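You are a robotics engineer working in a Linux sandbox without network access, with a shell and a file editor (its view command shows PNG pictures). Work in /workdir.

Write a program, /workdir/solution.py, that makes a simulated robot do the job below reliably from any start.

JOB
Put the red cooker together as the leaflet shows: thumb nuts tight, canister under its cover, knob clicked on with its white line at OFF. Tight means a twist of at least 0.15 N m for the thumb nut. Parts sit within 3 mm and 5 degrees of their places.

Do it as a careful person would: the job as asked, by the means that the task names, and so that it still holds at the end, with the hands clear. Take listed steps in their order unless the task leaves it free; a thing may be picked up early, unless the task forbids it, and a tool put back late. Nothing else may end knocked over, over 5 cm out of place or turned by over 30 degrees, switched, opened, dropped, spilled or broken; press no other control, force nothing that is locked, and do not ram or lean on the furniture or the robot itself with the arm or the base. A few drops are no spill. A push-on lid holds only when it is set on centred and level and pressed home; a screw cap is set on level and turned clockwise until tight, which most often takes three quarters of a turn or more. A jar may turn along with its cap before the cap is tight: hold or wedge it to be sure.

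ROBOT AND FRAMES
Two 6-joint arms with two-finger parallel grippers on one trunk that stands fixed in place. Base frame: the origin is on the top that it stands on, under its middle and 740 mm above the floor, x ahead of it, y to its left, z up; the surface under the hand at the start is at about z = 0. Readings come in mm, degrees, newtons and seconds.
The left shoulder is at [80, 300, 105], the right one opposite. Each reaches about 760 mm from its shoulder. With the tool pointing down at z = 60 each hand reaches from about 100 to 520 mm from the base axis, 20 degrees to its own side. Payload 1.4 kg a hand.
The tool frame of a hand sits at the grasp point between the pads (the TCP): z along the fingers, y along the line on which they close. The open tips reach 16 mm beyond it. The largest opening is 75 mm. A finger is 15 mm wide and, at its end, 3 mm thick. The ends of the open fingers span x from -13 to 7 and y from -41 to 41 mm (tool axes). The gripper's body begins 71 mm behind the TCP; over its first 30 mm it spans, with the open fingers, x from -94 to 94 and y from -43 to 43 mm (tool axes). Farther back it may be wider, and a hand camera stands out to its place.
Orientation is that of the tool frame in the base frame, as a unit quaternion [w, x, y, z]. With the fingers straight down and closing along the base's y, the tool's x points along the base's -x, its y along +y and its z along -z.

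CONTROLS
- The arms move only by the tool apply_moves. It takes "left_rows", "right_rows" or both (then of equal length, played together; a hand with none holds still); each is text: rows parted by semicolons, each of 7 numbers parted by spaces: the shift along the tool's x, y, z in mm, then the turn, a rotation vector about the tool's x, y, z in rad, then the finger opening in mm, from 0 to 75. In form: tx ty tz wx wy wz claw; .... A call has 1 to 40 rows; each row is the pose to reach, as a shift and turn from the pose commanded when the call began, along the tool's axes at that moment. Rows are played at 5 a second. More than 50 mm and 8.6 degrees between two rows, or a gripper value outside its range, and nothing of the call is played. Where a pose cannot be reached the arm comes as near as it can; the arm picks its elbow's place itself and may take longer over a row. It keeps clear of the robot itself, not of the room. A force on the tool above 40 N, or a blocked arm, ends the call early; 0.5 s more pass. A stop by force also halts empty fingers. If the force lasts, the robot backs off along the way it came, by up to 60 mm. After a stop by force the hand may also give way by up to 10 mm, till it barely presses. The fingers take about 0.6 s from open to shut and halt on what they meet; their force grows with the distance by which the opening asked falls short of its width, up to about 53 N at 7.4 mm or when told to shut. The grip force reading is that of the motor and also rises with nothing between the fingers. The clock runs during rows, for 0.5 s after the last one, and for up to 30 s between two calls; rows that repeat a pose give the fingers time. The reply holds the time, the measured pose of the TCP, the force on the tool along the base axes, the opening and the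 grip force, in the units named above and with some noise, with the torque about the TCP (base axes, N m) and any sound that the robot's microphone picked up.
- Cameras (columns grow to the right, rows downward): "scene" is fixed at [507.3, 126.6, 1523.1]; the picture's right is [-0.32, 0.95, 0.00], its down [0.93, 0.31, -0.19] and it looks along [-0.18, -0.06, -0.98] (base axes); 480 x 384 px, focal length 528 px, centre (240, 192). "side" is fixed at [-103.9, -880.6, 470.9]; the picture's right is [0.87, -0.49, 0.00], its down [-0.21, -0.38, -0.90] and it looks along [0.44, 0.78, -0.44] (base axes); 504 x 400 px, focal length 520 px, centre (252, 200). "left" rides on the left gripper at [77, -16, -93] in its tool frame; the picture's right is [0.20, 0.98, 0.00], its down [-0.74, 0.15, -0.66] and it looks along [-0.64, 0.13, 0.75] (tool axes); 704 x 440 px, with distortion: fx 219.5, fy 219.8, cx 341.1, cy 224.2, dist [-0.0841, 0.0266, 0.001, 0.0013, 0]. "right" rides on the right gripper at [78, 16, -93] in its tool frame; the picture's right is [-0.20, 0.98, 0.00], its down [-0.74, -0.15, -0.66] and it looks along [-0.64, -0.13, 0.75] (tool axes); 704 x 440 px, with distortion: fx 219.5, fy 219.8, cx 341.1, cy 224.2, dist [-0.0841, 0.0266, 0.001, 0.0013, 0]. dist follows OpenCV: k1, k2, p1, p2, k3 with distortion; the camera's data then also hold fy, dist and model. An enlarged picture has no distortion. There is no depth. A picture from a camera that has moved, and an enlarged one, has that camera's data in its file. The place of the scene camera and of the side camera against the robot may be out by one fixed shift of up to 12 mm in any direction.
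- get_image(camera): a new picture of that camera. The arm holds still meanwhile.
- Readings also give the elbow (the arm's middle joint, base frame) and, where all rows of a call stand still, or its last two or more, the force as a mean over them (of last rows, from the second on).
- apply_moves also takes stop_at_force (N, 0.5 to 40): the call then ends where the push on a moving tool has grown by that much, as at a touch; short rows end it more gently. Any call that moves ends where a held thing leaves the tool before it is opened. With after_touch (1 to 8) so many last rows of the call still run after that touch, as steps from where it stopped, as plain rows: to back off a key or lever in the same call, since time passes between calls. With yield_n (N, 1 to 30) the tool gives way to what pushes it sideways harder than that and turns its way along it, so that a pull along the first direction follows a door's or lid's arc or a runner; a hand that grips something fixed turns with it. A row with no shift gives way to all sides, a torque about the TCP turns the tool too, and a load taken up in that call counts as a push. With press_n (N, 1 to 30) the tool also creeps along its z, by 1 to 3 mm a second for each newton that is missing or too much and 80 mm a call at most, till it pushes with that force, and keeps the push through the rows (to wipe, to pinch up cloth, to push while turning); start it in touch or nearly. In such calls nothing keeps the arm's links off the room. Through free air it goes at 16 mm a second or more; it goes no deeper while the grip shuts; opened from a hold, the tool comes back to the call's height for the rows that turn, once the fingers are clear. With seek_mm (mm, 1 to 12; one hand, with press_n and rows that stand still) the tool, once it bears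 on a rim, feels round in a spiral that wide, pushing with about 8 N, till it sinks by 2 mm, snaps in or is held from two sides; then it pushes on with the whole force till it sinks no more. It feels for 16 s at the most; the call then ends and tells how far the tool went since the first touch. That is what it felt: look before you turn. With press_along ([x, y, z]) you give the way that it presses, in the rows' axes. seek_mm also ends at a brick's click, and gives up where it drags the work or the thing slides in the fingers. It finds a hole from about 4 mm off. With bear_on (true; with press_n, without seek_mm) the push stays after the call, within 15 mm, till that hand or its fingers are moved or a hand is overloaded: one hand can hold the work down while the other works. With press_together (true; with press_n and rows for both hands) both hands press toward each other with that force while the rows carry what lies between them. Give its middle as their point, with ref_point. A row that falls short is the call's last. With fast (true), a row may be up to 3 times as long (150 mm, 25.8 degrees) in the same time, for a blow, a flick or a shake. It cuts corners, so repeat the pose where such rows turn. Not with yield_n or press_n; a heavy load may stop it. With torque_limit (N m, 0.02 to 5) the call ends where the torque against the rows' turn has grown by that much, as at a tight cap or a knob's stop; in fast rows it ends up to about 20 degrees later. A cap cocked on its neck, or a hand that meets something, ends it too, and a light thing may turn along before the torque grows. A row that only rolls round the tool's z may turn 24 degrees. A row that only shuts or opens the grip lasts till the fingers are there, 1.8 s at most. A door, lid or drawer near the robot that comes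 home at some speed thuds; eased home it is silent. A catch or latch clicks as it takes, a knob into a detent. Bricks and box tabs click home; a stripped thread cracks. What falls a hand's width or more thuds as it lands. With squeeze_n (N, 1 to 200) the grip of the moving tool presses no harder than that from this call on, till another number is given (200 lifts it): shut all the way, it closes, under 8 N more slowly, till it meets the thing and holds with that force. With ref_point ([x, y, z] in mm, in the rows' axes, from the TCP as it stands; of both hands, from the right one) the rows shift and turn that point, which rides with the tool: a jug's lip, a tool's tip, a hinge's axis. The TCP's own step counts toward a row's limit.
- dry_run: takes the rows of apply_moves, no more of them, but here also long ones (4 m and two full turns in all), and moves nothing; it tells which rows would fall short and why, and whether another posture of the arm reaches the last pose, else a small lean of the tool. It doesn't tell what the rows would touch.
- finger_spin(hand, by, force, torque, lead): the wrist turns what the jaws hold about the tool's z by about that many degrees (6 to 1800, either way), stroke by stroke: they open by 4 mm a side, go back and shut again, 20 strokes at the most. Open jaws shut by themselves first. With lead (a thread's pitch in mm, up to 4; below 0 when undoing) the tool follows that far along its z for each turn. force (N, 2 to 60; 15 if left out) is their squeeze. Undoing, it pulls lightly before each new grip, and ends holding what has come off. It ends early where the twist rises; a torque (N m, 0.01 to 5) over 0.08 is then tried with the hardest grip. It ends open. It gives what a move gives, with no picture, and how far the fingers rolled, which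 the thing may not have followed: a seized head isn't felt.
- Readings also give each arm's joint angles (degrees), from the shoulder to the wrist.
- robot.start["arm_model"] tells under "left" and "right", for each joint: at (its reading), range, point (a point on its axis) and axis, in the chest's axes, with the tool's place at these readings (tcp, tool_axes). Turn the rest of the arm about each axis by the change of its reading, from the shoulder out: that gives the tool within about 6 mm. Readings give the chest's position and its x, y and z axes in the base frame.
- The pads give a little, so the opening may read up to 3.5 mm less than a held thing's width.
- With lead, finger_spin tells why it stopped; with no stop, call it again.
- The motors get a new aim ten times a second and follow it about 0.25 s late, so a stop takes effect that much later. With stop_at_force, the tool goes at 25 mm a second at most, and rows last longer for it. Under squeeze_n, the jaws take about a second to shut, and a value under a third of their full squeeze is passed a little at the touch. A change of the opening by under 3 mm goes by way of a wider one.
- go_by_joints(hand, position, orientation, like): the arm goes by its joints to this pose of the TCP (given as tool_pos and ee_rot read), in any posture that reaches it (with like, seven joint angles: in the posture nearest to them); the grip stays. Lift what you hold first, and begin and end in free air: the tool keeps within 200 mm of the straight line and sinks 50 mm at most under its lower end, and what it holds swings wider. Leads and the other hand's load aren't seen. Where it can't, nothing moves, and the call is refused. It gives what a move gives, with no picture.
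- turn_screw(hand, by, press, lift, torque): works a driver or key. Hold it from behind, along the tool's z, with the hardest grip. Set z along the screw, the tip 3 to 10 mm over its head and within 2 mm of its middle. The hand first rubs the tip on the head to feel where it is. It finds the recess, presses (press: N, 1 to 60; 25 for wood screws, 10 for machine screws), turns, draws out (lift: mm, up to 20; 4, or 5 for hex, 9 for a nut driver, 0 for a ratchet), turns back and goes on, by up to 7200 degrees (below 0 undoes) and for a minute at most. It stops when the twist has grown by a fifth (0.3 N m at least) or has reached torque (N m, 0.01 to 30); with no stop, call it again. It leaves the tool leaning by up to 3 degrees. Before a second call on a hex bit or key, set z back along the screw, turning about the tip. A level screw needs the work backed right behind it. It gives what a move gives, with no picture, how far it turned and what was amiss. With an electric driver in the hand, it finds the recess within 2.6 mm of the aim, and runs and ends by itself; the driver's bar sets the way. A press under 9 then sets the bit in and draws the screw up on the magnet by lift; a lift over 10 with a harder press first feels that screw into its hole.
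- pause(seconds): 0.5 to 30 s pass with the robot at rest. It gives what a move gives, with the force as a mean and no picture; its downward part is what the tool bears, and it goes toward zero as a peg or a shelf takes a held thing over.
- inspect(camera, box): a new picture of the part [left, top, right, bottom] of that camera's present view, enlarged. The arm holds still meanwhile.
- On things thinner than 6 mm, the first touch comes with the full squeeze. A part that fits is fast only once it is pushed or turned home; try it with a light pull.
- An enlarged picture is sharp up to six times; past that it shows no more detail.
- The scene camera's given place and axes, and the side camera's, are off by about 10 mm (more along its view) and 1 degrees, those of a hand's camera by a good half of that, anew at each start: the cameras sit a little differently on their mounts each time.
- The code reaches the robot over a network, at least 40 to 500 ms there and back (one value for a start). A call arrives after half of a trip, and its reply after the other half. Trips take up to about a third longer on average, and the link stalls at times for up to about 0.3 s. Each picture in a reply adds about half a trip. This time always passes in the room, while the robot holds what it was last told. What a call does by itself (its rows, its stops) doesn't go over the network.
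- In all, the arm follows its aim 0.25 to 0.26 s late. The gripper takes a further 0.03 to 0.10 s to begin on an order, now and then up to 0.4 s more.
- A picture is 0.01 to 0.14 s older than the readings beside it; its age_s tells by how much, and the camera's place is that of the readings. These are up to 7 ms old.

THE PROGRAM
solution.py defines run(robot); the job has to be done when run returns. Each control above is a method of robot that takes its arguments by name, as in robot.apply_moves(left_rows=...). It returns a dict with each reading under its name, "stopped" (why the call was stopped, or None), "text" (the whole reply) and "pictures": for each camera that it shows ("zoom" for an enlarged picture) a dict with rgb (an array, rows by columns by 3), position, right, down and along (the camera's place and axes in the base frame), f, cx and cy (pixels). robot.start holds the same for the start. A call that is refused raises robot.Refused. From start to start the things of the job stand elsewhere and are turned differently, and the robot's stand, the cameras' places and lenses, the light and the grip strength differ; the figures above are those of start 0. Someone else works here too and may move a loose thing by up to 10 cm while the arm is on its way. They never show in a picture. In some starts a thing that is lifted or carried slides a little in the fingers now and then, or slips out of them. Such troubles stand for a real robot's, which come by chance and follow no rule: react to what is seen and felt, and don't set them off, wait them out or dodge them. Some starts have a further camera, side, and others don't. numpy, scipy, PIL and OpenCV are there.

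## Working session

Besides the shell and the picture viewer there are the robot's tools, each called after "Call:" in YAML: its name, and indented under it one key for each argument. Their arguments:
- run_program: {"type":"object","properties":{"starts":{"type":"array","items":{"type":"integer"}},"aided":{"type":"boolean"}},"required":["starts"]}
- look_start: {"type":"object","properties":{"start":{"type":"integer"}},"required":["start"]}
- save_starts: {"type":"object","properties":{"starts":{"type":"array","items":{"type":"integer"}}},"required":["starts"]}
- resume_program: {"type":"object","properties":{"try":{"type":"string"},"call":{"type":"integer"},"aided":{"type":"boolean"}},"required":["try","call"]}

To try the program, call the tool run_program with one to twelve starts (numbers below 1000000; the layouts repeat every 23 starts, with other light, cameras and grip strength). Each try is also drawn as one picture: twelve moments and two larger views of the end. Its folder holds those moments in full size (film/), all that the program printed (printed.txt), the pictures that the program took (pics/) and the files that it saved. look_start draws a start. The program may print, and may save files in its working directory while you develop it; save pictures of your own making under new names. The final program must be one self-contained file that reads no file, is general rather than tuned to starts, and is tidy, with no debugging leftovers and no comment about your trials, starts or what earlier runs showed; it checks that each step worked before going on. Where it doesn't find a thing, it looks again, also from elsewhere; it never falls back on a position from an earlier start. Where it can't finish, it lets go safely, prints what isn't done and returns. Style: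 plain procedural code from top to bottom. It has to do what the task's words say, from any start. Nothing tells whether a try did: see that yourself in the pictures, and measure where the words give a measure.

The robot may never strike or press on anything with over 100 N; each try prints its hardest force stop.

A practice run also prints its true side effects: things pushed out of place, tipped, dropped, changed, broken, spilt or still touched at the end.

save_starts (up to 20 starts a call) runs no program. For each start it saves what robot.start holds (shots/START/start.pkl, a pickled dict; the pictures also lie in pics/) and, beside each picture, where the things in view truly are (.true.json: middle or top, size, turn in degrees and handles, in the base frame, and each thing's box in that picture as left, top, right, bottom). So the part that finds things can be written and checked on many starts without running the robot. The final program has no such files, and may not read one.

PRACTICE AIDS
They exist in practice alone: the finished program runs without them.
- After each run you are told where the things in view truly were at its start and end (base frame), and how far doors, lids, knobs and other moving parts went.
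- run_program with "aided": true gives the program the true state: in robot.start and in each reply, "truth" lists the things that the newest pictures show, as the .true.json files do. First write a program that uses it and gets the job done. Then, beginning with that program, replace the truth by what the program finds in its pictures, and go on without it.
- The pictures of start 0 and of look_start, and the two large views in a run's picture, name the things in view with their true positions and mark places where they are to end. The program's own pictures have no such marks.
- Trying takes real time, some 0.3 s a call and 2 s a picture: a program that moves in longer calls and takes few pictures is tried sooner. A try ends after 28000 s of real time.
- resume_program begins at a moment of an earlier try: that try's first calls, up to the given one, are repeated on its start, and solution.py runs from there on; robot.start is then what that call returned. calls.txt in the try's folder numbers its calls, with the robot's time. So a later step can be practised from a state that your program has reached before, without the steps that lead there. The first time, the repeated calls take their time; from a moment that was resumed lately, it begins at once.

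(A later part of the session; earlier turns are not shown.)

```bash
cd /workdir; ls; wc -l src/*.py dev/*.py; cat build.sh; ls runs
```

```text
build.sh
dev
pics
runs
shots
solution.py
src
start0
tmp
   209 src/a_geom.py
   122 src/b_fit.py
   136 src/c_parts.py
    89 src/d_arm.py
    98 src/e_room.py
   188 src/f_move.py
   173 src/g_look.py
   163 src/i_plan.py
   343 src/j_job.py
   101 dev/ba.py
    57 dev/dv.py
    24 dev/e1.py
    36 dev/e2.py
    34 dev/e3.py
    30 dev/e4.py
    13 dev/e5.py
    24 dev/e6.py
    20 dev/ed.py
    22 dev/f1.py
    22 dev/f10.py
    19 dev/f2.py
    20 dev/f3.py
     6 dev/f4.py
    38 dev/f5.py
    10 dev/f6.py
    18 dev/f7.py
    14 dev/f8.py
    43 dev/f9.py
     7 dev/g1.py
    35 dev/g2.py
     7 dev/g3.py
    15 dev/g4.py
    29 dev/h1.py
    14 dev/h2.py
    16 dev/h3.py
    16 dev/h4.py
    27 dev/k1.py
     9 dev/k2.py
    13 dev/k3.py
    15 dev/mont.py
    18 dev/ov.py
    50 dev/x0.py
    36 dev/x1.py
    34 dev/x2.py
    18 dev/xl.py
    87 dev/z_debug.py
  2518 total
#!/bin/bash
# build.sh final | build.sh [run call [experiment.py]]
cd /workdir; cat src/[a-y]_*.py > solution.py
[ "$1" = final ] && exit
cat dev/z_debug.py >> solution.py
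if [ -n "$2" ]; then echo "RESUME = ('$1', $2)" >> solution.py; else echo "RESUME = None" >> solution.py; fi
[ -n "$3" ] && cat dev/xl.py dev/$3 >> solution.py
python3 -c "import solution"
003_start4
004_start2
005_start12
005_start2
006_start0
006_start3
006_start5
007_start0
007_start5
008_start21
008_start4
009_start0
010_start0
011_start0
012_start0
013_start0
014_start0
015_start0
016_start0
017_start0
```

```bash
cd /workdir; cat src/a_geom.py src/b_fit.py src/c_parts.py
```

```text
"""Puts the red table cooker together in the order of its leaflet.

Every part has an edge model that is fitted to the pictures. The scene camera finds the parts,
the hand cameras guide each grip and each insertion, and every step is checked by sight.
Lengths are in mm, angles in degrees unless they are part of a twist, poses are 4 x 4 matrices.
"""
import heapq
from types import SimpleNamespace as Record

import cv2
import numpy as np
from scipy.optimize import least_squares
from scipy.spatial import ConvexHull
from scipy.spatial.transform import Rotation

cv2.setNumThreads(1)


# ---------------------------------------------------------------- poses

EYE = np.eye(4)
UP = np.array([0.0, 0.0, 1.0])


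def shift(x=0.0, y=0.0, z=0.0):
    T = EYE.copy()
    T[:3, 3] = x, y, z
    return T


def turn(axis, degrees):
    """The turn about coordinate axis 0, 1 or 2."""
    c, s = np.cos(np.radians(degrees)), np.sin(np.radians(degrees))
    i, j = (axis + 1) % 3, (axis + 2) % 3
    T = EYE.copy()
    T[i, i], T[i, j], T[j, i], T[j, j] = c, -s, s, c
    return T


def from_twist(v):
    """The pose for a shift v[:3] and a rotation vector v[3:] in radians."""
    T = shift(*v[:3])
    T[:3, :3] = cv2.Rodrigues(np.array(v[3:6], float))[0]
    return T


def to_twist(T):
    return np.r_[T[:3, 3], Rotation.from_matrix(T[:3, :3]).as_rotvec()]


def inv(T):
    out = EYE.copy()
    out[:3, :3] = T[:3, :3].T
    out[:3, 3] = -T[:3, :3].T @ T[:3, 3]
    return out


def carry(T, points):
    return np.asarray(points, float) @ T[:3, :3].T + T[:3, 3]


def norm(v):
    return np.linalg.norm(v, axis=-1)


def unit(v):
    return v / np.maximum(norm(v), 1e-9)[..., None]


def wrap(degrees, period=360.0):
    return (degrees + period / 2) % period - period / 2


def yaw_of(T):
    return np.degrees(np.arctan2(T[1, 0] - T[0, 1], T[0, 0] + T[1, 1]))


def tilt_of(T):
    return np.degrees(np.arccos(np.clip(T[2, 2], -1, 1)))


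def angle_of(T):
    return np.degrees(np.arccos(np.clip((np.trace(T[:3, :3]) - 1) / 2, -1, 1)))


def swing(a, b):
    """The shortest turn that takes direction a to direction b."""
    axis = np.cross(a, b)
    return from_twist(np.r_[0, 0, 0, unit(axis) * np.arctan2(norm(axis), np.dot(a, b))])


# ---------------------------------------------------------------- edge models
# A model holds points on its sharp edges with their directions and spacings, its cones (whose
# outline depends on the eye) and convex hulls that hide what lies behind them. An edge is "lit"
# (1 or -1) if its left or right side is known to be the brighter one.

def model(points=(), ways=(), steps=0.0, lit=0.0, cones=(), hulls=()):
    points = np.reshape(points, (-1, 3))
    each = np.ones(len(points))
    return Record(points=points, ways=np.reshape(ways, (-1, 3)), steps=steps * each, lit=lit * each,
                  cones=list(cones), hulls=list(hulls))


def merge(*models):
    arrays = [np.concatenate([getattr(m, key) for m in models]) for key in ('points', 'ways', 'steps', 'lit')]
    return model(*arrays, [c for m in models for c in m.cones], [h for m in models for h in m.hulls])


def moved(m, T):
    back = inv(T)
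    return model(carry(T, m.points), m.ways @ T[:3, :3].T, m.steps, m.lit,
                 [(T @ c[0], *c[1:]) for c in m.cones], [h @ back for h in m.hulls])


def portion(m, keep):
    """The model with only those edges whose points pass the test."""
    k = keep(m.points)
    return model(m.points[k], m.ways[k], m.steps[k], m.lit[k], [c for c in m.cones if keep(c[0][None, :3, 3])[0]], m.hulls)


def line(a, b, step, lit=0):
    a, b = np.array(a, float), np.array(b, float)
    n = max(1, round(norm(b - a) / step))
    along = (np.arange(n)[:, None] + 0.5) / n
    return model(a + along * (b - a), np.tile(unit(b - a), (n, 1)), step, lit)


def loop(outline, z, step, lit=0):
    return merge(*[line([*a, z], [*b, z], step, lit) for a, b in zip(outline, np.roll(outline, -1, 0))])


def solid(outline, z0, z1):
    """A prism without edges, over a convex outline that runs counter-clockwise."""
    a = np.array(outline, float)
    out = unit(np.roll(a, -1, 0) - a) @ [[0, -1], [1, 0]]
    sides = np.c_[out, np.zeros(len(a)), -(out * a).sum(1)]
    return model(hulls=[np.r_[sides, [[0, 0, 1, -z1], [0, 0, -1, z0]]]])


def cage(outline, z0, z1, step):
    return merge(loop(outline, z0, step), loop(outline, z1, step), *[line([*p, z0], [*p, z1], step) for p in outline])


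def prism(outline, z0, z1, step):
    return merge(solid(outline, z0, z1), cage(outline, z0, z1, step))


def rect(x0, x1, y0, y1):
    return [(x0, y0), (x1, y0), (x1, y1), (x0, y1)]


def walls(x0, x1, y0, y1, thick, z0, z1, step):
    """Four walls inside a rectangle."""
    inner = x0 + thick, x1 - thick, y0 + thick, y1 - thick
    sides = (x0, inner[0], y0, y1), (inner[1], x1, y0, y1), (x0, x1, y0, inner[2]), (x0, x1, inner[3], y1)
    return merge(cage(rect(x0, x1, y0, y1), z0, z1, step), cage(rect(*inner), z0, z1, step),
                 *[solid(rect(*side), z0, z1) for side in sides])


def circle(r, z, step):
    n = max(8, round(2 * np.pi * r / step))
    a = np.arange(n) * 2 * np.pi / n
    return model(np.c_[r * np.cos(a), r * np.sin(a), np.full(n, z)], np.c_[-np.sin(a), np.cos(a), np.zeros(n)], step)


def cone(r0, z0, r1, z1, step, rims=(0, 1)):
    a = np.arange(20) * np.pi / 10
    slope = (r1 - r0) / (z1 - z0)
    sides = np.c_[np.cos(a), np.sin(a), np.full(20, -slope), np.full(20, slope * z0 - 0.987 * r0)]
    body = model(cones=[(EYE, r0, z0, r1, z1, step)], hulls=[np.r_[sides, [[0, 0, 1, -z1], [0, 0, -1, z0]]]])
    return merge(body, *[circle(*((r0, z0), (r1, z1))[k], step) for k in rims])


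def hull(points):
    return model(hulls=[np.unique(ConvexHull(points).equations.round(6), axis=0)])


def rounded(x0, x1, y0, y1, z0, z1, r, step):
    """A box with rounded edges: these show only where they form its outline."""
    middle, half = np.array([x0 + x1, y0 + y1, z0 + z1]) / 2, np.array([x1 - x0, y1 - y0, z1 - z0]) / 2 - r
    signs = np.array([[x, y, z] for x in (-1, 1) for y in (-1, 1) for z in (-1, 1)])
    box = hull([middle + s * (half + r * axis) for s in signs for axis in np.eye(3)])
    box.cones = [(shift(*(middle + s * half)) @ swing(UP, np.eye(3)[k]), r, 0, r, 2 * half[k], step)
                 for k in range(3) for s in signs if s[k] < 0 and (k == 2 or s[2] > 0)]
    return box


def edges_from(m, eye):
    """The model's sharp edges together with its cones' outlines as seen from the eye."""
    lines = [m]
    for T, r0, z0, r1, z1, step in m.cones:
        x, y, z = carry(inv(T), eye)
        ratio = (r0 + (r1 - r0) * (z - z0) / (z1 - z0)) / max(np.hypot(x, y), 1e-6)
        if abs(ratio) < 1:
            for a in np.arctan2(y, x) + np.arccos(ratio) * np.array([1, -1]):
                ends = carry(T, [[r * np.cos(a), r * np.sin(a), h] for r, h in ((r0, z0), (r1, z1))])
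                lines.append(line(*ends, step))
    return merge(*lines)


def hidden(hulls, points, eye, skin=0.15):
    """Which points lie behind one of the hulls."""
    out = np.zeros(len(points), bool)
    for planes in hulls:
        a = planes[:, :3] @ points.T + planes[:, 3:] + skin
        b = (planes[:, :3] @ eye + planes[:, 3] + skin)[:, None]
        t = a / (a - b + 1e-12)
        out |= np.where(a > b, t, 0).max(0, initial=0) < np.where(a <= b, t, 1).min(0, initial=1)
    return out


# ---------------------------------------------------------------- pictures and model fitting

def make_view(picture):
    """A picture without distortion, with the camera's pose as the robot gives it."""
    T = shift(*picture['position'])
    T[:3, :3] = Rotation.from_matrix(np.c_[picture['right'], picture['down'], picture['along']]).as_matrix()
    rgb = np.ascontiguousarray(picture['rgb'])
    return Record(rgb=rgb, T=T, f=picture['f'], centre=np.array([picture['cx'], picture['cy']]) - 0.5,
                  size=np.array(rgb.shape[1::-1]), slopes={})


def project(view, points):
    """Pixels of points given in the camera's frame."""
    return view.centre + view.f * points[..., :2] / np.maximum(points[..., 2:], 1e-3)


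def slopes(view, blur):
    """Per pixel: the colour gradient's outer product in units of the grain, and the brightness gradient."""
    if blur not in view.slopes:
        smooth = cv2.GaussianBlur(np.sqrt(view.rgb.astype(np.float32) + 4), (0, 0), blur)
        gx, gy = cv2.Scharr(smooth, -1, 1, 0), cv2.Scharr(smooth, -1, 0, 1)
        ones = np.ones((1, 3), np.float32)
        tensor = cv2.merge([cv2.transform(a * b, ones) for a, b in ((gx, gx), (gx, gy), (gy, gy))])
        grain = np.median(tensor[::3, ::3, 0] + tensor[::3, ::3, 2]) + (0.6 / blur) ** 2
        view.slopes[blur] = tensor / np.float32(grain), cv2.merge([cv2.transform(g, ones) for g in (gx, gy)])
    return view.slopes[blur]


def edge_strength(view, blur, pixels, normals, lit):
    """How steep the picture is across each normal at the pixels, and how well that marks an edge (0 to 1)."""
    t, g = [cv2.remap(layer, pixels.astype(np.float32), None, cv2.INTER_LINEAR) for layer in slopes(view, blur)]
    nx, ny = normals[:, :1].astype(np.float32), normals[:, 1:].astype(np.float32)
    across = np.maximum(t[..., 0] * nx * nx + 2 * t[..., 1] * nx * ny + t[..., 2] * ny * ny, 0)
    aligned = np.square(np.square(across / (t[..., 0] + t[..., 2] + 1e-6)))
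    right_way = lit[:, None] * (g[..., 0] * nx + g[..., 1] * ny) <= 0
    return np.sqrt(across), across / (across + 25) * aligned * right_way


def visible_edges(view, m, T, blockers=()):
    """The edge points of a model at pose T in the camera's frame that show, past the blockers' hulls."""
    eye = inv(T)[:3, 3]
    e = edges_from(m, eye)
    seen = carry(T, e.points)
    pixels = project(view, seen)
    along = project(view, seen + 0.1 * e.ways @ T[:3, :3].T) - pixels
    k = np.flatnonzero((seen[:, 2] > 25) & (pixels > 3).all(1) & (pixels < view.size - 4).all(1))
    k = k[~hidden(m.hulls, e.points[k], eye)]
    k = k[~hidden(blockers, seen[k], np.zeros(3))]
    return Record(points=e.points[k], pixels=pixels[k], normals=unit(along[k]) @ [[0, 1], [-1, 0]],
                  weights=np.minimum(1, 10 * norm(along[k]) * e.steps[k] / 4), lit=e.lit[k])


def edge_peaks(view, edges, reach, blur):
    """The best few edges in the picture across each model edge: their offsets in pixels and their worth."""
    spacing = max(1.0, blur * 0.7)
    offsets = np.arange(-np.ceil(reach / spacing) - 1, np.ceil(reach / spacing) + 2) * spacing
    steep, worth = edge_strength(view, blur, edges.pixels[:, None] + offsets[:, None] * edges.normals[:, None],
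                                 edges.normals, edges.lit)
    before, here, after = steep[:, :-2], steep[:, 1:-1], steep[:, 2:]
    worth = worth[:, 1:-1] * ((here > before) & (here >= after))
    places = offsets[1:-1] + spacing * np.clip(0.5 * (after - before) / (2 * here - before - after + 1e-6), -1, 1)
    best = np.argsort(-worth, axis=1)[:, :4]
    return np.take_along_axis(places, best, 1), np.take_along_axis(worth, best, 1)


def match(view, m, T, blockers=(), reach=1.5):
    """The share of the model's visible edges that the picture confirms."""
    edges = visible_edges(view, m, T, blockers)
    if len(edges.points) < 8:
        return 0.0
    places, worth = edge_peaks(view, edges, 2 * reach, 1.2)
    return float(np.average((worth * np.exp(-0.5 * (places / reach) ** 2)).max(1), weights=edges.weights))


def slide(view, m, T, reach, blockers=(), count=1):
    """Swing the model about the camera, by up to reach pixels, to where its edges match best."""
    edges = visible_edges(view, m, T, blockers)
    if len(edges.points) < 8:
        return [(0.0, T)]
    blur = 1.2 if reach <= 24 else 2.0 if reach <= 60 else 3.5
    grid = np.arange(-(reach // (1.3 * blur)), reach // (1.3 * blur) + 1) * 1.3 * blur
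    shifts = np.stack(np.meshgrid(grid, grid), -1).reshape(-1, 2)
    k = np.unique(np.linspace(0, len(edges.points) - 1, 250).astype(int))
    worth = edge_strength(view, blur, edges.pixels[k, None] + shifts, edges.normals[k], edges.lit[k])[1]
    scores = (edges.weights[k] @ worth / edges.weights[k].sum()).reshape(len(grid), -1)
    peaks = np.where(scores >= cv2.dilate(scores, np.ones((3, 3))), scores, 0).ravel()
    middle = edges.pixels.mean(0) - view.centre
    return [(peaks[i], swing(np.r_[middle, view.f], np.r_[middle + shifts[i], view.f]) @ T)
            for i in np.argsort(-peaks)[:count]]


def stiffness(mm, degrees):
    """The information matrix of a twist known to within so many mm and degrees (one value or three of each)."""
    return np.diag(np.r_[np.ones(3) * mm, np.radians(np.ones(3) * degrees)] ** -2.0)


def refine(view, m, T, reaches=(12, 6, 3), blockers=(), prior=None, trust=None):
    """Fit the model's pose in the camera's frame to the edges. Gives the pose and its information matrix."""
    prior = T if prior is None else prior
    trust = stiffness(20, 10) if trust is None else trust
    normal_matrix = np.zeros((6, 6))
    for reach in reaches:
        edges = visible_edges(view, m, T, blockers)
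        if len(edges.points) < 8:
            break
        places, worth = edge_peaks(view, edges, reach, 2.0 if reach > 8 else 1.2)
        for spread in reach * np.array([0.6, 0.5, 0.4, 0.33, 0.28]):
            seen = carry(T, edges.points)
            misses = places - ((project(view, seen) - edges.pixels) * edges.normals).sum(1)[:, None]
            votes = worth * np.exp(-0.5 * (misses / spread) ** 2)
            total = votes.sum(1)
            miss = (votes * misses).sum(1) / (total + 1e-9)
            weight = edges.weights * total / (total + 0.25) / (1.5 + spread) ** 2
            pull = view.f / seen[:, 2:] * np.c_[edges.normals, -(edges.normals * seen[:, :2]).sum(1) / seen[:, 2]]
            pull = pull @ T[:3, :3]
            J = np.c_[pull, np.cross(edges.points, pull)]
            normal_matrix = J.T @ (J * weight[:, None])
            T = T @ from_twist(np.linalg.solve(normal_matrix + trust,
                                               J.T @ (weight * miss) + trust @ to_twist(inv(T) @ prior)))
    return T, normal_matrix


# ---------------------------------------------------------------- the parts

DECK = 60.0
FLOOR = DECK + 3
STUDS = [(62, 62), (-62, -62)]
BAY = shift(158.8, 30.7)
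SPINDLE = shift(159, -93)
ROUND = 15


def peg(r, z0, z1, tip_r, taper):
    return merge(cone(r, z0, r, z1 - taper, 1, (0,)), cone(r, z1 - taper, tip_r, z1, 1, (1,)))


def pegs_shape():
    return merge(peg(8.9, 62, 81.8, 6.5, 4.8), *[moved(peg(3, 62, 72.8, 2, 3.5), shift(*xy)) for xy in STUDS])


def cooker_shape():
    yoke = [prism(rect(x0, x1, -66.7, -61.8), 11, z, 2)
            for x0, x1, z in ((-27.6, -17.7, 43.5), (-17.7, 17.7, 23.3), (17.7, 27.6, 43.5))]
    bay = merge(walls(-46.8, 46.8, -90.7, 90.7, 3.5, 11, 71.7, 3), prism(rect(-19.8, 19.8, 79.2, 87.2), 11, 37.8, 2), *yoke)
    valve = merge(rounded(-47.1, 46.6, -30, 32.9, 8, 72.6, 5.2, 3), peg(3, 72.6, 82.8, 1.8, 2.8),
                  loop([(-30, -5.1), (-23, 0), (-30, 5.1)], 72.8, 1))
    return merge(rounded(-111.5, 112, -122.6, 122.6, 8, 62, 5.2, 3), walls(-111, 111, -111, 111, 3.1, 62, 67.7, 3),
                 pegs_shape(), moved(bay, BAY), moved(valve, SPINDLE))


def pan_shape():
    outer = rect(58.4, 97.6, -6.6, 6.6)
    socket = merge(solid(outer, 3, 17), loop(outer, 17, 1.2, 1), loop(rect(60.8, 95.2, -4.2, 4.2), 17, 1.2, -1))
    return merge(walls(-105, 105, -105, 105, 2, 0, 22, 3), solid(rect(-105, 105, -105, 105), 0, 3), circle(11.4, 3, 1.5),
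                 *[moved(circle(4.3, 3, 1.2), shift(*xy)) for xy in STUDS],
                 *[moved(socket, turn(2, a)) for a in (0, 90, 180, 270)])


def nut_shape():
    return merge(cone(13, 7, 13, 18, 1), cone(8, 0, 8, 7, 1), circle(3.25, 18, 0.7), circle(3.25, 0, 0.7))


def base_shape():
    return merge(cone(22.1, 0, 22.1, 9, 1.5), cone(28, 9, 28, 18, 1.5), cone(18, 18, 18, 23.5, 1.5),
                 cone(18, 23.5, 16.5, 25, 1.5, (1,)), circle(9.5, 25, 1.2), circle(9.5, 0, 1.2))


def ring_shape():
    return merge(cone(29, 0, 29, 14, 1.5), circle(18.55, 14, 1.5), circle(18.55, 0, 1.5))


def cap_shape():
    return merge(cone(17.5, 0, 17.5, 8.5, 1.5), cone(29, 8.5, 29, 16, 1.5))


def prong_shape():
    blade = prism([(-2, 0), (26, 0), (28, 2), (28, 46), (22, 52), (-4, 52), (-4, 2)], -2.9, 2.9, 1.2)
    arm = prism([(-28, 44), (-4, 31), (-4, 52), (-28, 52)], -2.9, 2.9, 1.2)
    m = merge(blade, arm)
    real = (abs(m.points[:, 0] + 4) > 0.1) | (m.points[:, 1] < 31)
    return moved(model(m.points[real], m.ways[real], 1.2, hulls=m.hulls), turn(0, 90))


def knob_shape():
    return merge(cone(19, 0, 16, 11.2, 1.2), rounded(-17.9, 17.9, -5.8, 5.8, 9.2, 26.2, 2.5, 1),
                 loop(rect(-17, -3, -1.5, 1.5), 26.4, 0.6, 1))


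def canister_shape():
    return moved(merge(cone(25, -45.7, 25, 70.4, 2), cone(25, 70.4, 24, 77.5, 2, ()), circle(25, 37.9, 2), circle(25, 54.4, 2),
                       cone(25, -48.5, 25, -45.7, 2, ()), cone(18.2, -58.5, 25, -48.5, 2, ()),
                       cone(15.2, -69.4, 15.2, -58.5, 1.5, (0,)), cone(2, -77.5, 2, -69.4, 1)), turn(0, -90))


def cover_shape():
    return merge(prism(rect(-47, 47, -91, 91), 6, 8.4, 3), solid(rect(-42, 42, -86, 86), 0, 6),
                 rounded(-5.8, 5.8, -27.8, 27.8, 7.4, 26, 3, 1.2))


def all_round(T, step):
    return [turn(2, a) @ T for a in range(0, 360, step)]


def both_ways(*poses):
    return [T @ turn(2, a) for T in poses for a in (0, 180)]


def grip_at(pinch, lean):
    """The tool's pose with the pads' middle at the pinch, closing along its y, the tips equally low at any lean."""
    T = turn(1, 180 - lean) @ shift(1, 0, -9.5)
    lowest = carry(T, [[6.1, 0, 15.2], [0.5, 0, 16], [-5.1, 0, 15.2]])[:, 2].min()
    return pinch @ shift(z=-6.5 - lowest) @ T


def kind(name, shape, paint, period, guide=None, play=0.0, entry=0.0, pinches=()):
    """What is known of a part. Turned about its z by the period it looks the same.

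    The guide is the part that centres it. The fingers open by play to let go of it. Lowered to within
    entry of its seat, it begins to engage. Its pinches come in groups with its width there, the best first.
    """
    middle = (shape.points.min(0) + shape.points.max(0)) / 2
    grips = [(grip_at(pinch, lean), width, ((lean - 8) / 22) ** 2 + rank)
             for rank, (width, group) in enumerate(pinches) for pinch in group for lean in range(-65, 71, 5)]
    return Record(name=name, shape=shape, paint=paint, period=period, guide=guide, play=play, entry=entry,
                  middle=middle, radius=norm(shape.points - middle).max(), spins=np.array(all_round(EYE, period)),
                  corners=shape.points[ConvexHull(shape.points).vertices], grips=np.array([g[0] for g in grips]),
                  widths=np.array([g[1] for g in grips]), dislike=np.array([g[2] for g in grips]))


ACROSS = turn(2, 90)
COOKER = kind('cooker', cooker_shape(), 'red', 360)
BOARD = kind('board', prism(rect(-170, 170, -130, 130), 0, 8, 5), 'grey', 180)
PAN = kind('drip pan', pan_shape(), 'black', 180, COOKER, 12, 22,
           [(2, both_ways(*[turn(2, a) @ shift(x, 104, 14.5) for a in (0, 90) for x in (-26, 26)]))])
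NUT = kind('thumb nut', nut_shape(), 'brass', ROUND, COOKER, 14, 9.5, [(26, [shift(z=13)])])
BASE = kind('burner base', base_shape(), 'grey', ROUND, COOKER, 12, 19, [(56, [shift(z=13.5)])])
RING = kind('flame ring', ring_shape(), 'brass', ROUND, BASE, 12, 7, [(58, [shift(z=9.5)])])
CAP = kind('burner cap', cap_shape(), 'black', ROUND, RING, 12, 9, [(58, [shift(z=14.5)])])
PRONG = kind('pot prong', prong_shape(), 'black', 360, PAN, 14, 14, [(5.8, both_ways(shift(11, 0, 38)))])
KNOB = kind('control knob', knob_shape(), 'black', 360, COOKER, 14, 10,
            [(11.6, both_ways(shift(z=20))), (35.8, both_ways(shift(z=20) @ ACROSS))])
CANISTER = kind('gas canister', canister_shape(), 'blue', 360, COOKER, 6, 28,
                [(50, both_ways(*[shift(0, y, 2) @ ACROSS for y in ys])) for ys in ([8], [-20, 36])])
COVER = kind('canister cover', cover_shape(), 'red', 180, COOKER, 14, 7,
             [(11.6, [shift(z=18) @ ACROSS]), (55.6, [shift(z=18)])])

# The steps of the leaflet: each part with its seats in the cooker's frame.
STEPS = [(PAN, [shift(z=DECK)]),
         (NUT, [shift(*xy, FLOOR) for xy in STUDS]),
         (BASE, [shift(z=FLOOR)]),
         (RING, [shift(z=FLOOR + 18)]),
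         (CAP, [shift(z=FLOOR + 23.5)]),
         (PRONG, all_round(shift(66, 0, FLOOR), 90)),
         (KNOB, [SPINDLE @ shift(z=73.5)]),
         (CANISTER, [BAY @ shift(z=37.5)]),
         (COVER, [BAY @ shift(z=66)])]
```

```bash
cd /workdir; cat src/d_arm.py src/e_room.py src/f_move.py
```

```text
# ---------------------------------------------------------------- the arms' kinematics and bulk

LOWEST = np.array([-148.0, -88, 14, -88, 2, -118])
HIGHEST = np.array([148.0, 118, 175, 88, 178, 118])


def links(side, q):
    """The frames of the shoulder, the elbow, the forearm's end, the wrist and the tool. Side is 1 (left) or -1."""
    shoulder = shift(60, 300 * side, 105) @ turn(2, -side * q[0]) @ shift(20) @ turn(1, q[1])
    elbow = shoulder @ shift(z=264) @ turn(1, q[2])
    forearm = elbow @ shift(-60, 0, 245) @ turn(1, q[3])
    wrist = forearm @ shift(z=73.3) @ turn(0, -side * (q[4] - 90))
    return shoulder, elbow, forearm, wrist, wrist @ turn(2, -side * q[5]) @ shift(44, 0, 167)


def joints_for(side, T):
    """The joint angles for one tool pose or a stack of them. Beyond reach the elbow's angle leaves its range."""
    x, y, z = np.moveaxis(T[..., :3, 3] - T[..., :3, :3] @ [44, 0, 167] - [60, 300 * side, 105], -1, 0)
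    bearing = np.arctan2(y, x)
    cos, sin = np.cos(bearing)[..., None], np.sin(bearing)[..., None]
    out, across = cos * T[..., 0, :3] + sin * T[..., 1, :3], cos * T[..., 1, :3] - sin * T[..., 0, :3]
    pitch = np.arctan2(out[..., 2], T[..., 2, 2]) % (2 * np.pi)
    r, h = np.hypot(x, y) - 20 - 73.3 * np.sin(pitch), z - 73.3 * np.cos(pitch)
    stretch = (r * r + h * h - 264 ** 2 - 252.24 ** 2) / (2 * 264 * 252.24)
    bend = np.arccos(np.clip(stretch, -1, 1))
    lift = np.arctan2(r, h) - np.arctan2(252.24 * np.sin(bend), 264 + 252.24 * np.cos(bend))
    elbow = bend + np.arctan2(60, 245) - np.maximum(stretch - 1, 0)
    return np.degrees(np.stack([-side * bearing, lift, elbow, pitch - lift - elbow,
                                np.pi / 2 + side * np.arcsin(np.clip(across[..., 2], -1, 1)),
                                -side * np.arctan2(across[..., 0], across[..., 1])], -1))


def finger_edges(gap):
    corners = [((6.1, 0, 15.4), (6.5, 0, -12)), ((6.1, 0, 15.4), (-5.1, 0, 15.3)), ((-5.1, 0, 15.3), (-21, 0, -4.9)),
               ((6.5, 2.95, 15.4), (6.8, 7.7, -11.8)), ((6.8, 7.7, -11.8), (7.1, 19.4, -40))]
    return merge(*[line(*(np.array(pair) + [0, gap / 2, 0]) * [1, s, 1], 0.8) for pair in corners for s in (1, -1)])


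def finger_hulls(gap):
    """The fingers and the gripper's body, a little oversize, as things that hide others."""
    tip = np.array([[x, y, z] for z, back, thick in ((17, -7, 4), (-13, -29, 9)) for x in (back, 8) for y in (-1, thick)])
    root = np.array([[x, y, z] for z, back, thick in ((-11, -27, 9), (-60, -90, 31)) for x in (back, 8) for y in (-1, thick)])
    return merge(*[hull((piece + [0, gap / 2, 0]) * [1, s, 1]) for piece in (tip, root) for s in (1, -1)],
                 solid(rect(-110, 12, -gap / 2 - 34, gap / 2 + 34), -100, -55))


def beads(a, b, count):
    """Balls (x, y, z, radius) in a row."""
    return np.linspace(a, b, count)


def hand_balls(side, gap):
    finger = np.r_[beads([4.3, 1.6, 13.5, 2.5], [2, 4, -12, 5], 6), beads([0, 6, -23, 7], [-4, 12, -50, 13], 3),
                   beads([-3.6, 1.6, 13.5, 2.5], [-32, 6, -28, 7], 9), beads([-44, 9, -38, 10], [-95, 11, -56, 13], 5),
                   beads([-5, 13, -63, 15], [-65, 13, -63, 15], 3)]
    finger[:, 1] += gap / 2
    body = [[x, y, -82, 24] for x in (-15, -44, -73) for y in (-22, 22)]
    return np.r_[finger, finger * [1, -1, 1, 1], body, beads([-44, 0, -110, 38], [-44, 0, -190, 38], 3),
                 beads([10, -5 * side, -116, 16], [82, -16 * side, -99, 25], 3)]


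def placed_balls(T, balls):
    return np.c_[carry(T, balls[:, :3]), balls[:, 3]]


def arm_balls(side, q, hand):
    """Balls that cover the foot and the upper arm, the forearm, and the hand."""
    shoulder, elbow, forearm, _, tool = links(side, q)
    return (np.r_[beads([60, 300 * side, 20, 42], [60, 300 * side, 60, 42], 2),
                  placed_balls(shoulder, np.r_[[[0, 0, 0, 47]], beads([0, 0, 40, 37], [0, 0, 264, 37], 7)])],
            np.r_[placed_balls(elbow, beads([-50, 0, 0, 45], [-60, 0, 245, 40], 6)),
                  placed_balls(forearm, np.array([[-68.0, 0, 66, 48]]))],
            placed_balls(tool, hand))


def bundle(hulls):
    """Convex hulls packed for clearance."""
    return np.concatenate(hulls), np.cumsum([0] + [len(h) for h in hulls[:-1]])


def clearance(balls, packed):
    planes, firsts = packed
    return (np.maximum.reduceat(planes[:, :3] @ balls[:, :3].T + planes[:, 3:], firsts) - balls[:, 3]).min()


def separation(a, b):
    return (norm(a[:, None, :3] - b[:, :3]) - a[:, 3:] - b[:, 3]).min()


# ---------------------------------------------------------------- what is known of the room

cell = Record()


class Setback(Exception):
    """A step did not work out and has to be taken again."""


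def make_arm(name, side):
    """Offsets are the true joint angles less the read ones. To read what is wanted, the motors aim beyond it by the sag."""
    zero = np.zeros(6)
    return Record(name=name, side=side, offsets=zero, read=zero, want=zero, sag=zero, aim=zero, in_step=False,
                  gap=75.0, held=None, width=0.0, grip=EYE, given_mount=EYE, seen_mount=EYE, mount=EYE)


def make_thing(kind, T):
    """Once a thing is mounted, its place holds its pose in the cooker's frame."""
    return Record(kind=kind, T=T, place=None)


def other(arm):
    return cell.arms[arm is cell.arms[0]]


def angles(arm):
    return arm.read + arm.offsets


def tool(arm):
    return links(arm.side, angles(arm))[-1]


def middle_of(thing):
    return carry(thing.T, thing.kind.middle)


def toppled(thing):
    return tilt_of(thing.T) > 38


def hulls_at(m, T, swell=0.0):
    return [planes @ inv(T) - [0, 0, 0, swell] for planes in m.hulls]


def leaflet():
    """The space behind the cooker where the leaflet leans."""
    y = middle_of(cell.cooker)[1]
    return hull([[x, y + dy, z] for dy in (-235, 235) for x, z in ((530, 0), (900, 0), (730, 275), (900, 275))])


def fence():
    """The table, the camera's pole, the arms' foot plates, the leaflet, and the walls behind and to the left."""
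    fixed = [model(hulls=[np.array([[0, 0, 1, 3.0]])]), solid(rect(-200, 60, -60, 60), 0, 900),
             *[solid(rect(20, 100, y - 102, y + 102), 0, 8) for y in (300, -300)]]
    if cell.cooker is None:
        return merge(*fixed).hulls
    spots = np.array([middle_of(thing) for thing in cell.things])
    back, left = max(725, spots[:, 0].max() + 60), max(middle_of(cell.cooker)[1] + 580, spots[:, 1].max() + 60)
    return merge(*fixed, leaflet()).hulls + [np.array([[-1, 0, 0, back]]), np.array([[0, -1, 0, left]])]


def obstacles(without=(), extra=()):
    """All that a hand must keep off. Loose things are given a wider berth."""
    hulls = fence() + cell.fixtures + list(extra)
    for thing in cell.things:
        if not any(thing is t for t in (*without, *[arm.held for arm in cell.arms])):
            exact = thing.kind is COOKER or thing.kind is BOARD or thing.place is not None
            hulls += hulls_at(thing.kind.shape, thing.T, 0 if exact else 3)
    return bundle(hulls)


def leeway(arm, q):
    """How far each joint stays from the ends of its range."""
    return np.minimum(q - arm.offsets - LOWEST, HIGHEST - q + arm.offsets)


def room(arm, q, hand, packed):
    """The least distance from the arm to the obstacles, and to the robot itself."""
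    foot, forearm, balls = arm_balls(arm.side, q, hand)
    moving = np.r_[forearm, balls]
    mate = other(arm)
    apart = separation(moving, np.concatenate(arm_balls(mate.side, angles(mate), hand_balls(mate.side, mate.gap)))[::2])
    told = arm_balls(arm.side, q - arm.offsets, hand)
    return (clearance(np.r_[foot[-2:], moving], packed),
            min(separation(foot, balls), separation(told[0], told[2]), apart - 25))


def bulk(arm):
    """Balls that cover the hand and what it holds."""
    hand = hand_balls(arm.side, max(arm.gap, cell.reply[arm.name + '_finger_gap']))
    if arm.held is None:
        return hand
    points = arm.held.kind.shape.points
    points = carry(arm.grip, points[::len(points) // 70 + 1])
    return np.r_[hand, np.c_[points, np.full(len(points), 2.0)]]


# ---------------------------------------------------------------- moving

TUCKED = np.array([-15.0, 85, 65, 90])


def ask(control, **arguments):
    """Call a control of the robot and take in its readings."""
    reply = getattr(cell.robot, control)(**arguments)
    take_readings(reply)
    return reply


def read_pose(reply, arm):
    T = shift(*reply[arm.name + '_tool_pos'])
    T[:3, :3] = Rotation.from_quat(np.roll(reply[arm.name + '_ee_rot'], -1)).as_matrix()
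    return T


def take_readings(reply):
    cell.reply = reply
    for arm in cell.arms:
        arm.read = joints_for(arm.side, read_pose(reply, arm))


def finger_gap(arm):
    return cell.reply[arm.name + '_finger_gap']


def start_afresh(arm):
    arm.aim, arm.want, arm.sag, arm.in_step = arm.read, arm.read, np.zeros(6), False


def play(arm, aims, pace=30.0, **options):
    """Lead the motors through these joint angles, by about pace mm a row. False if the arm was held up."""
    rows, degrees = [arm.aim], 16 if options.get('fast') else min(7.5, pace / 2)
    for aim in aims:
        poses = [links(arm.side, q)[-1] for q in np.linspace(rows[-1], aim, 7)]
        steps = [inv(a) @ b for a, b in zip(poses, poses[1:])]
        count = 6 * max(max(norm(D[:3, 3]) / pace, angle_of(D) / degrees) for D in steps)
        rows += list(np.linspace(rows[-1], aim, int(count) + 2)[1:])
    rows = rows[1:] + rows[-1:]
    for first in range(0, len(rows), 40):
        back = inv(links(arm.side, arm.aim)[-1])
        text = '; '.join(' '.join(f'{v:.5f}' for v in (*to_twist(back @ links(arm.side, q)[-1]), arm.gap))
                         for q in rows[first:first + 40])
        reply = ask('apply_moves', **{arm.name + '_rows': text}, **options)
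        arm.aim = rows[first:first + 40][-1]
        if reply['stopped'] or 'out of reach' in reply['text']:
            start_afresh(arm)
            return False
    return True


def follow(arm, path, pace=30.0, **options):
    """Go through true joint angles, allowing for the sag so far."""
    wants = np.array(path) - arm.offsets
    arm.want = wants[-1]
    return play(arm, np.clip(wants + arm.sag, LOWEST + 0.5, HIGHEST - 0.5), pace, **options)


def straight(arm, goal, pace):
    """Joint angles along the straight line to the goal."""
    start = links(arm.side, arm.want + arm.offsets)[-1]
    way = to_twist(inv(start) @ goal)
    count = int(max(norm(way[:3]), 2 * np.degrees(norm(way[3:]))) / (0.7 * pace)) + 1
    path = joints_for(arm.side, np.array([start @ from_twist(way * k / count) for k in range(1, count + 1)]))
    if leeway(arm, path[-1]).min() < -1:
        raise Setback('the pose is out of reach')
    return path


def glide(arm, goal, pace=8.0, **options):
    """Go straight to a tool pose. Gives the way from where the tool came to rest to the goal."""
    if not follow(arm, straight(arm, goal, pace), pace, **options):
        raise Setback(f'the {arm.name} arm was held up')
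    return goal[:3, 3] - tool(arm)[:3, 3]


def make_up(arm, miss):
    """From now on aim farther by this way, with the three big joints."""
    q = angles(arm)
    J = np.array([links(arm.side, q + 0.01 * e)[-1][:3, 3] - tool(arm)[:3, 3] for e in np.eye(6)[:3]]).T * 100
    arm.sag = arm.sag + np.r_[np.linalg.solve(J.T @ J + 0.02 * np.eye(3), J.T @ miss), 0, 0, 0]


def learn_sag(arm, gain):
    arm.sag = np.clip(arm.sag + gain * (arm.want - arm.read), -6, 6)


def settle(arm, goal):
    """Go to a tool pose in free air, and learn how far each joint sags there."""
    for _ in range(3):
        miss = glide(arm, goal, 12)
        if norm(miss) < 2.5 and abs(arm.want - arm.read).max() < 1:
            break
        learn_sag(arm, 0.8)


def swoop(arm, goal, tolerance):
    """Come down onto a pose again and again by the same loop, so that the joints' friction acts alike, until it is met."""
    aside = turn(2, -arm.side * arm.read[0])[:3, 1]
    loop_poses = [shift(*(s * aside + h * UP)) @ goal for s, h in ((0, 4), (3, 8), (3, 8), (1, 6), (0, 4), (0, 2), (0, 0))]
    for _ in range(5):
        if not follow(arm, joints_for(arm.side, np.array(loop_poses)), 10):
            raise Setback(f'the {arm.name} arm was held up')
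        miss = (goal @ arm.grip - tool(arm) @ arm.grip)[:3, 3]
        if norm(miss[:2]) < tolerance and abs(miss[2]) < 1.3 and angle_of(inv(goal) @ tool(arm)) < 0.7:
            break
        learn_sag(arm, 0.85)


def set_gap(arm, gap, **options):
    arm.gap = float(np.clip(gap, 0, 75))
    play(arm, [arm.aim] * 3, **options)


def above(arm, T, height):
    """Joint angles with the tool so high above a pose, leaning outward no more than it must."""
    bearing = np.degrees(np.arctan2(T[1, 3] - 300 * arm.side, T[0, 3] - 60))
    pivot = shift(*T[:3, 3]) @ turn(2, bearing)
    choices = joints_for(arm.side, np.array([shift(z=height) @ pivot @ turn(1, -lean) @ inv(pivot) @ T
                                             for lean in range(0, 60, 2)]))
    best = choices[np.argmax(np.minimum(leeway(arm, choices).min(1), 3))]
    return np.clip(best, LOWEST + arm.offsets + 2, HIGHEST + arm.offsets - 2)


def hover(arm, T, height):
    """Joint angles about so high above a pose, and farther out if the hand needs room from its own arm."""
    outward = unit(np.r_[T[0, 3] - 60, T[1, 3] - 300 * arm.side, 0])
    choices = [above(arm, shift(*out * outward) @ T, height) for out in (0, 10, 20, 30, 45)]
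    hand, packed = bulk(arm), obstacles()
    return max(choices, key=lambda q: min(*room(arm, q, hand, packed), 8))


def route(arm, goal, margin):
    """The lowest way to the goal by the joints that keeps the margin from everything, else the clearest."""
    hand, packed, start = bulk(arm), obstacles(), angles(arm)
    ends = np.array([links(arm.side, q)[-1] for q in (start, goal)])
    slack = np.array([room(arm, q, hand, packed) for q in (start, goal)])

    def lifted(k, height, tuck):
        q = above(arm, ends[k], height) if height and ends[k][2, 2] < -0.5 else (start, goal)[k].copy()
        q[1:5] += tuck * (TUCKED - q[1:5])
        return q

    def shortfall(path):
        worst = 0.0
        for a, b in zip(path, path[1:]):
            for q in np.linspace(a, b, int(abs(b - a).max() / 4) + 2)[1:]:
                away = norm(ends[:, :3, 3] - links(arm.side, q)[-1][:3, 3])[:, None]
                wanted = np.minimum([margin, 8], (slack - 2 + 0.3 * away).min(0))
                worst = max(worst, (wanted - room(arm, q, hand, packed)).max())
        return worst

    tried = []
    for height, tuck in ((0, 0), (40, 0), (80, 0), (120, 0), (50, 0.3), (50, 0.6), (50, 1), (0, 0.5), (0, 1)):
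        path = [start, lifted(0, height, 0), lifted(0, height, tuck), lifted(1, height, tuck), lifted(1, height, 0), goal]
        path = [start] + [b for a, b in zip(path, path[1:]) if abs(b - a).max() > 1e-6]
        tried.append((shortfall(path), path[1:] or [goal]))
        if tried[-1][0] <= 0:
            break
    worst, path = min(tried, key=lambda t: t[0])
    if worst > 0.7 * margin:
        raise Setback(f'the {arm.name} arm has no clear way')
    return path


def travel(arm, goal, margin=20.0):
    """Go to true joint angles through free air. Out there, bring the record of the motors' aim back in step."""
    if not follow(arm, route(arm, goal, margin), 22 if arm.held else 36):
        raise Setback(f'the {arm.name} arm was held up')
    if not arm.in_step:
        T = links(arm.side, arm.aim)[-1]
        ask('go_by_joints', hand=arm.name, position=T[:3, 3].tolist(),
            orientation=np.roll(Rotation.from_matrix(T[:3, :3]).as_quat(), 1).tolist())
        arm.in_step = True


def park(arm, bearings=(-45, -25, 0)):
    """Fold the arm away, at the first of the bearings where there is room."""
    for bearing in (*bearings, 0):
        q = np.array([bearing, -55, 138, 25, 90, 0.0])
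        if room(arm, q, bulk(arm), obstacles())[0] > 30:
            break
    if abs(q - angles(arm)).max() > 8:
        travel(arm, q)
```

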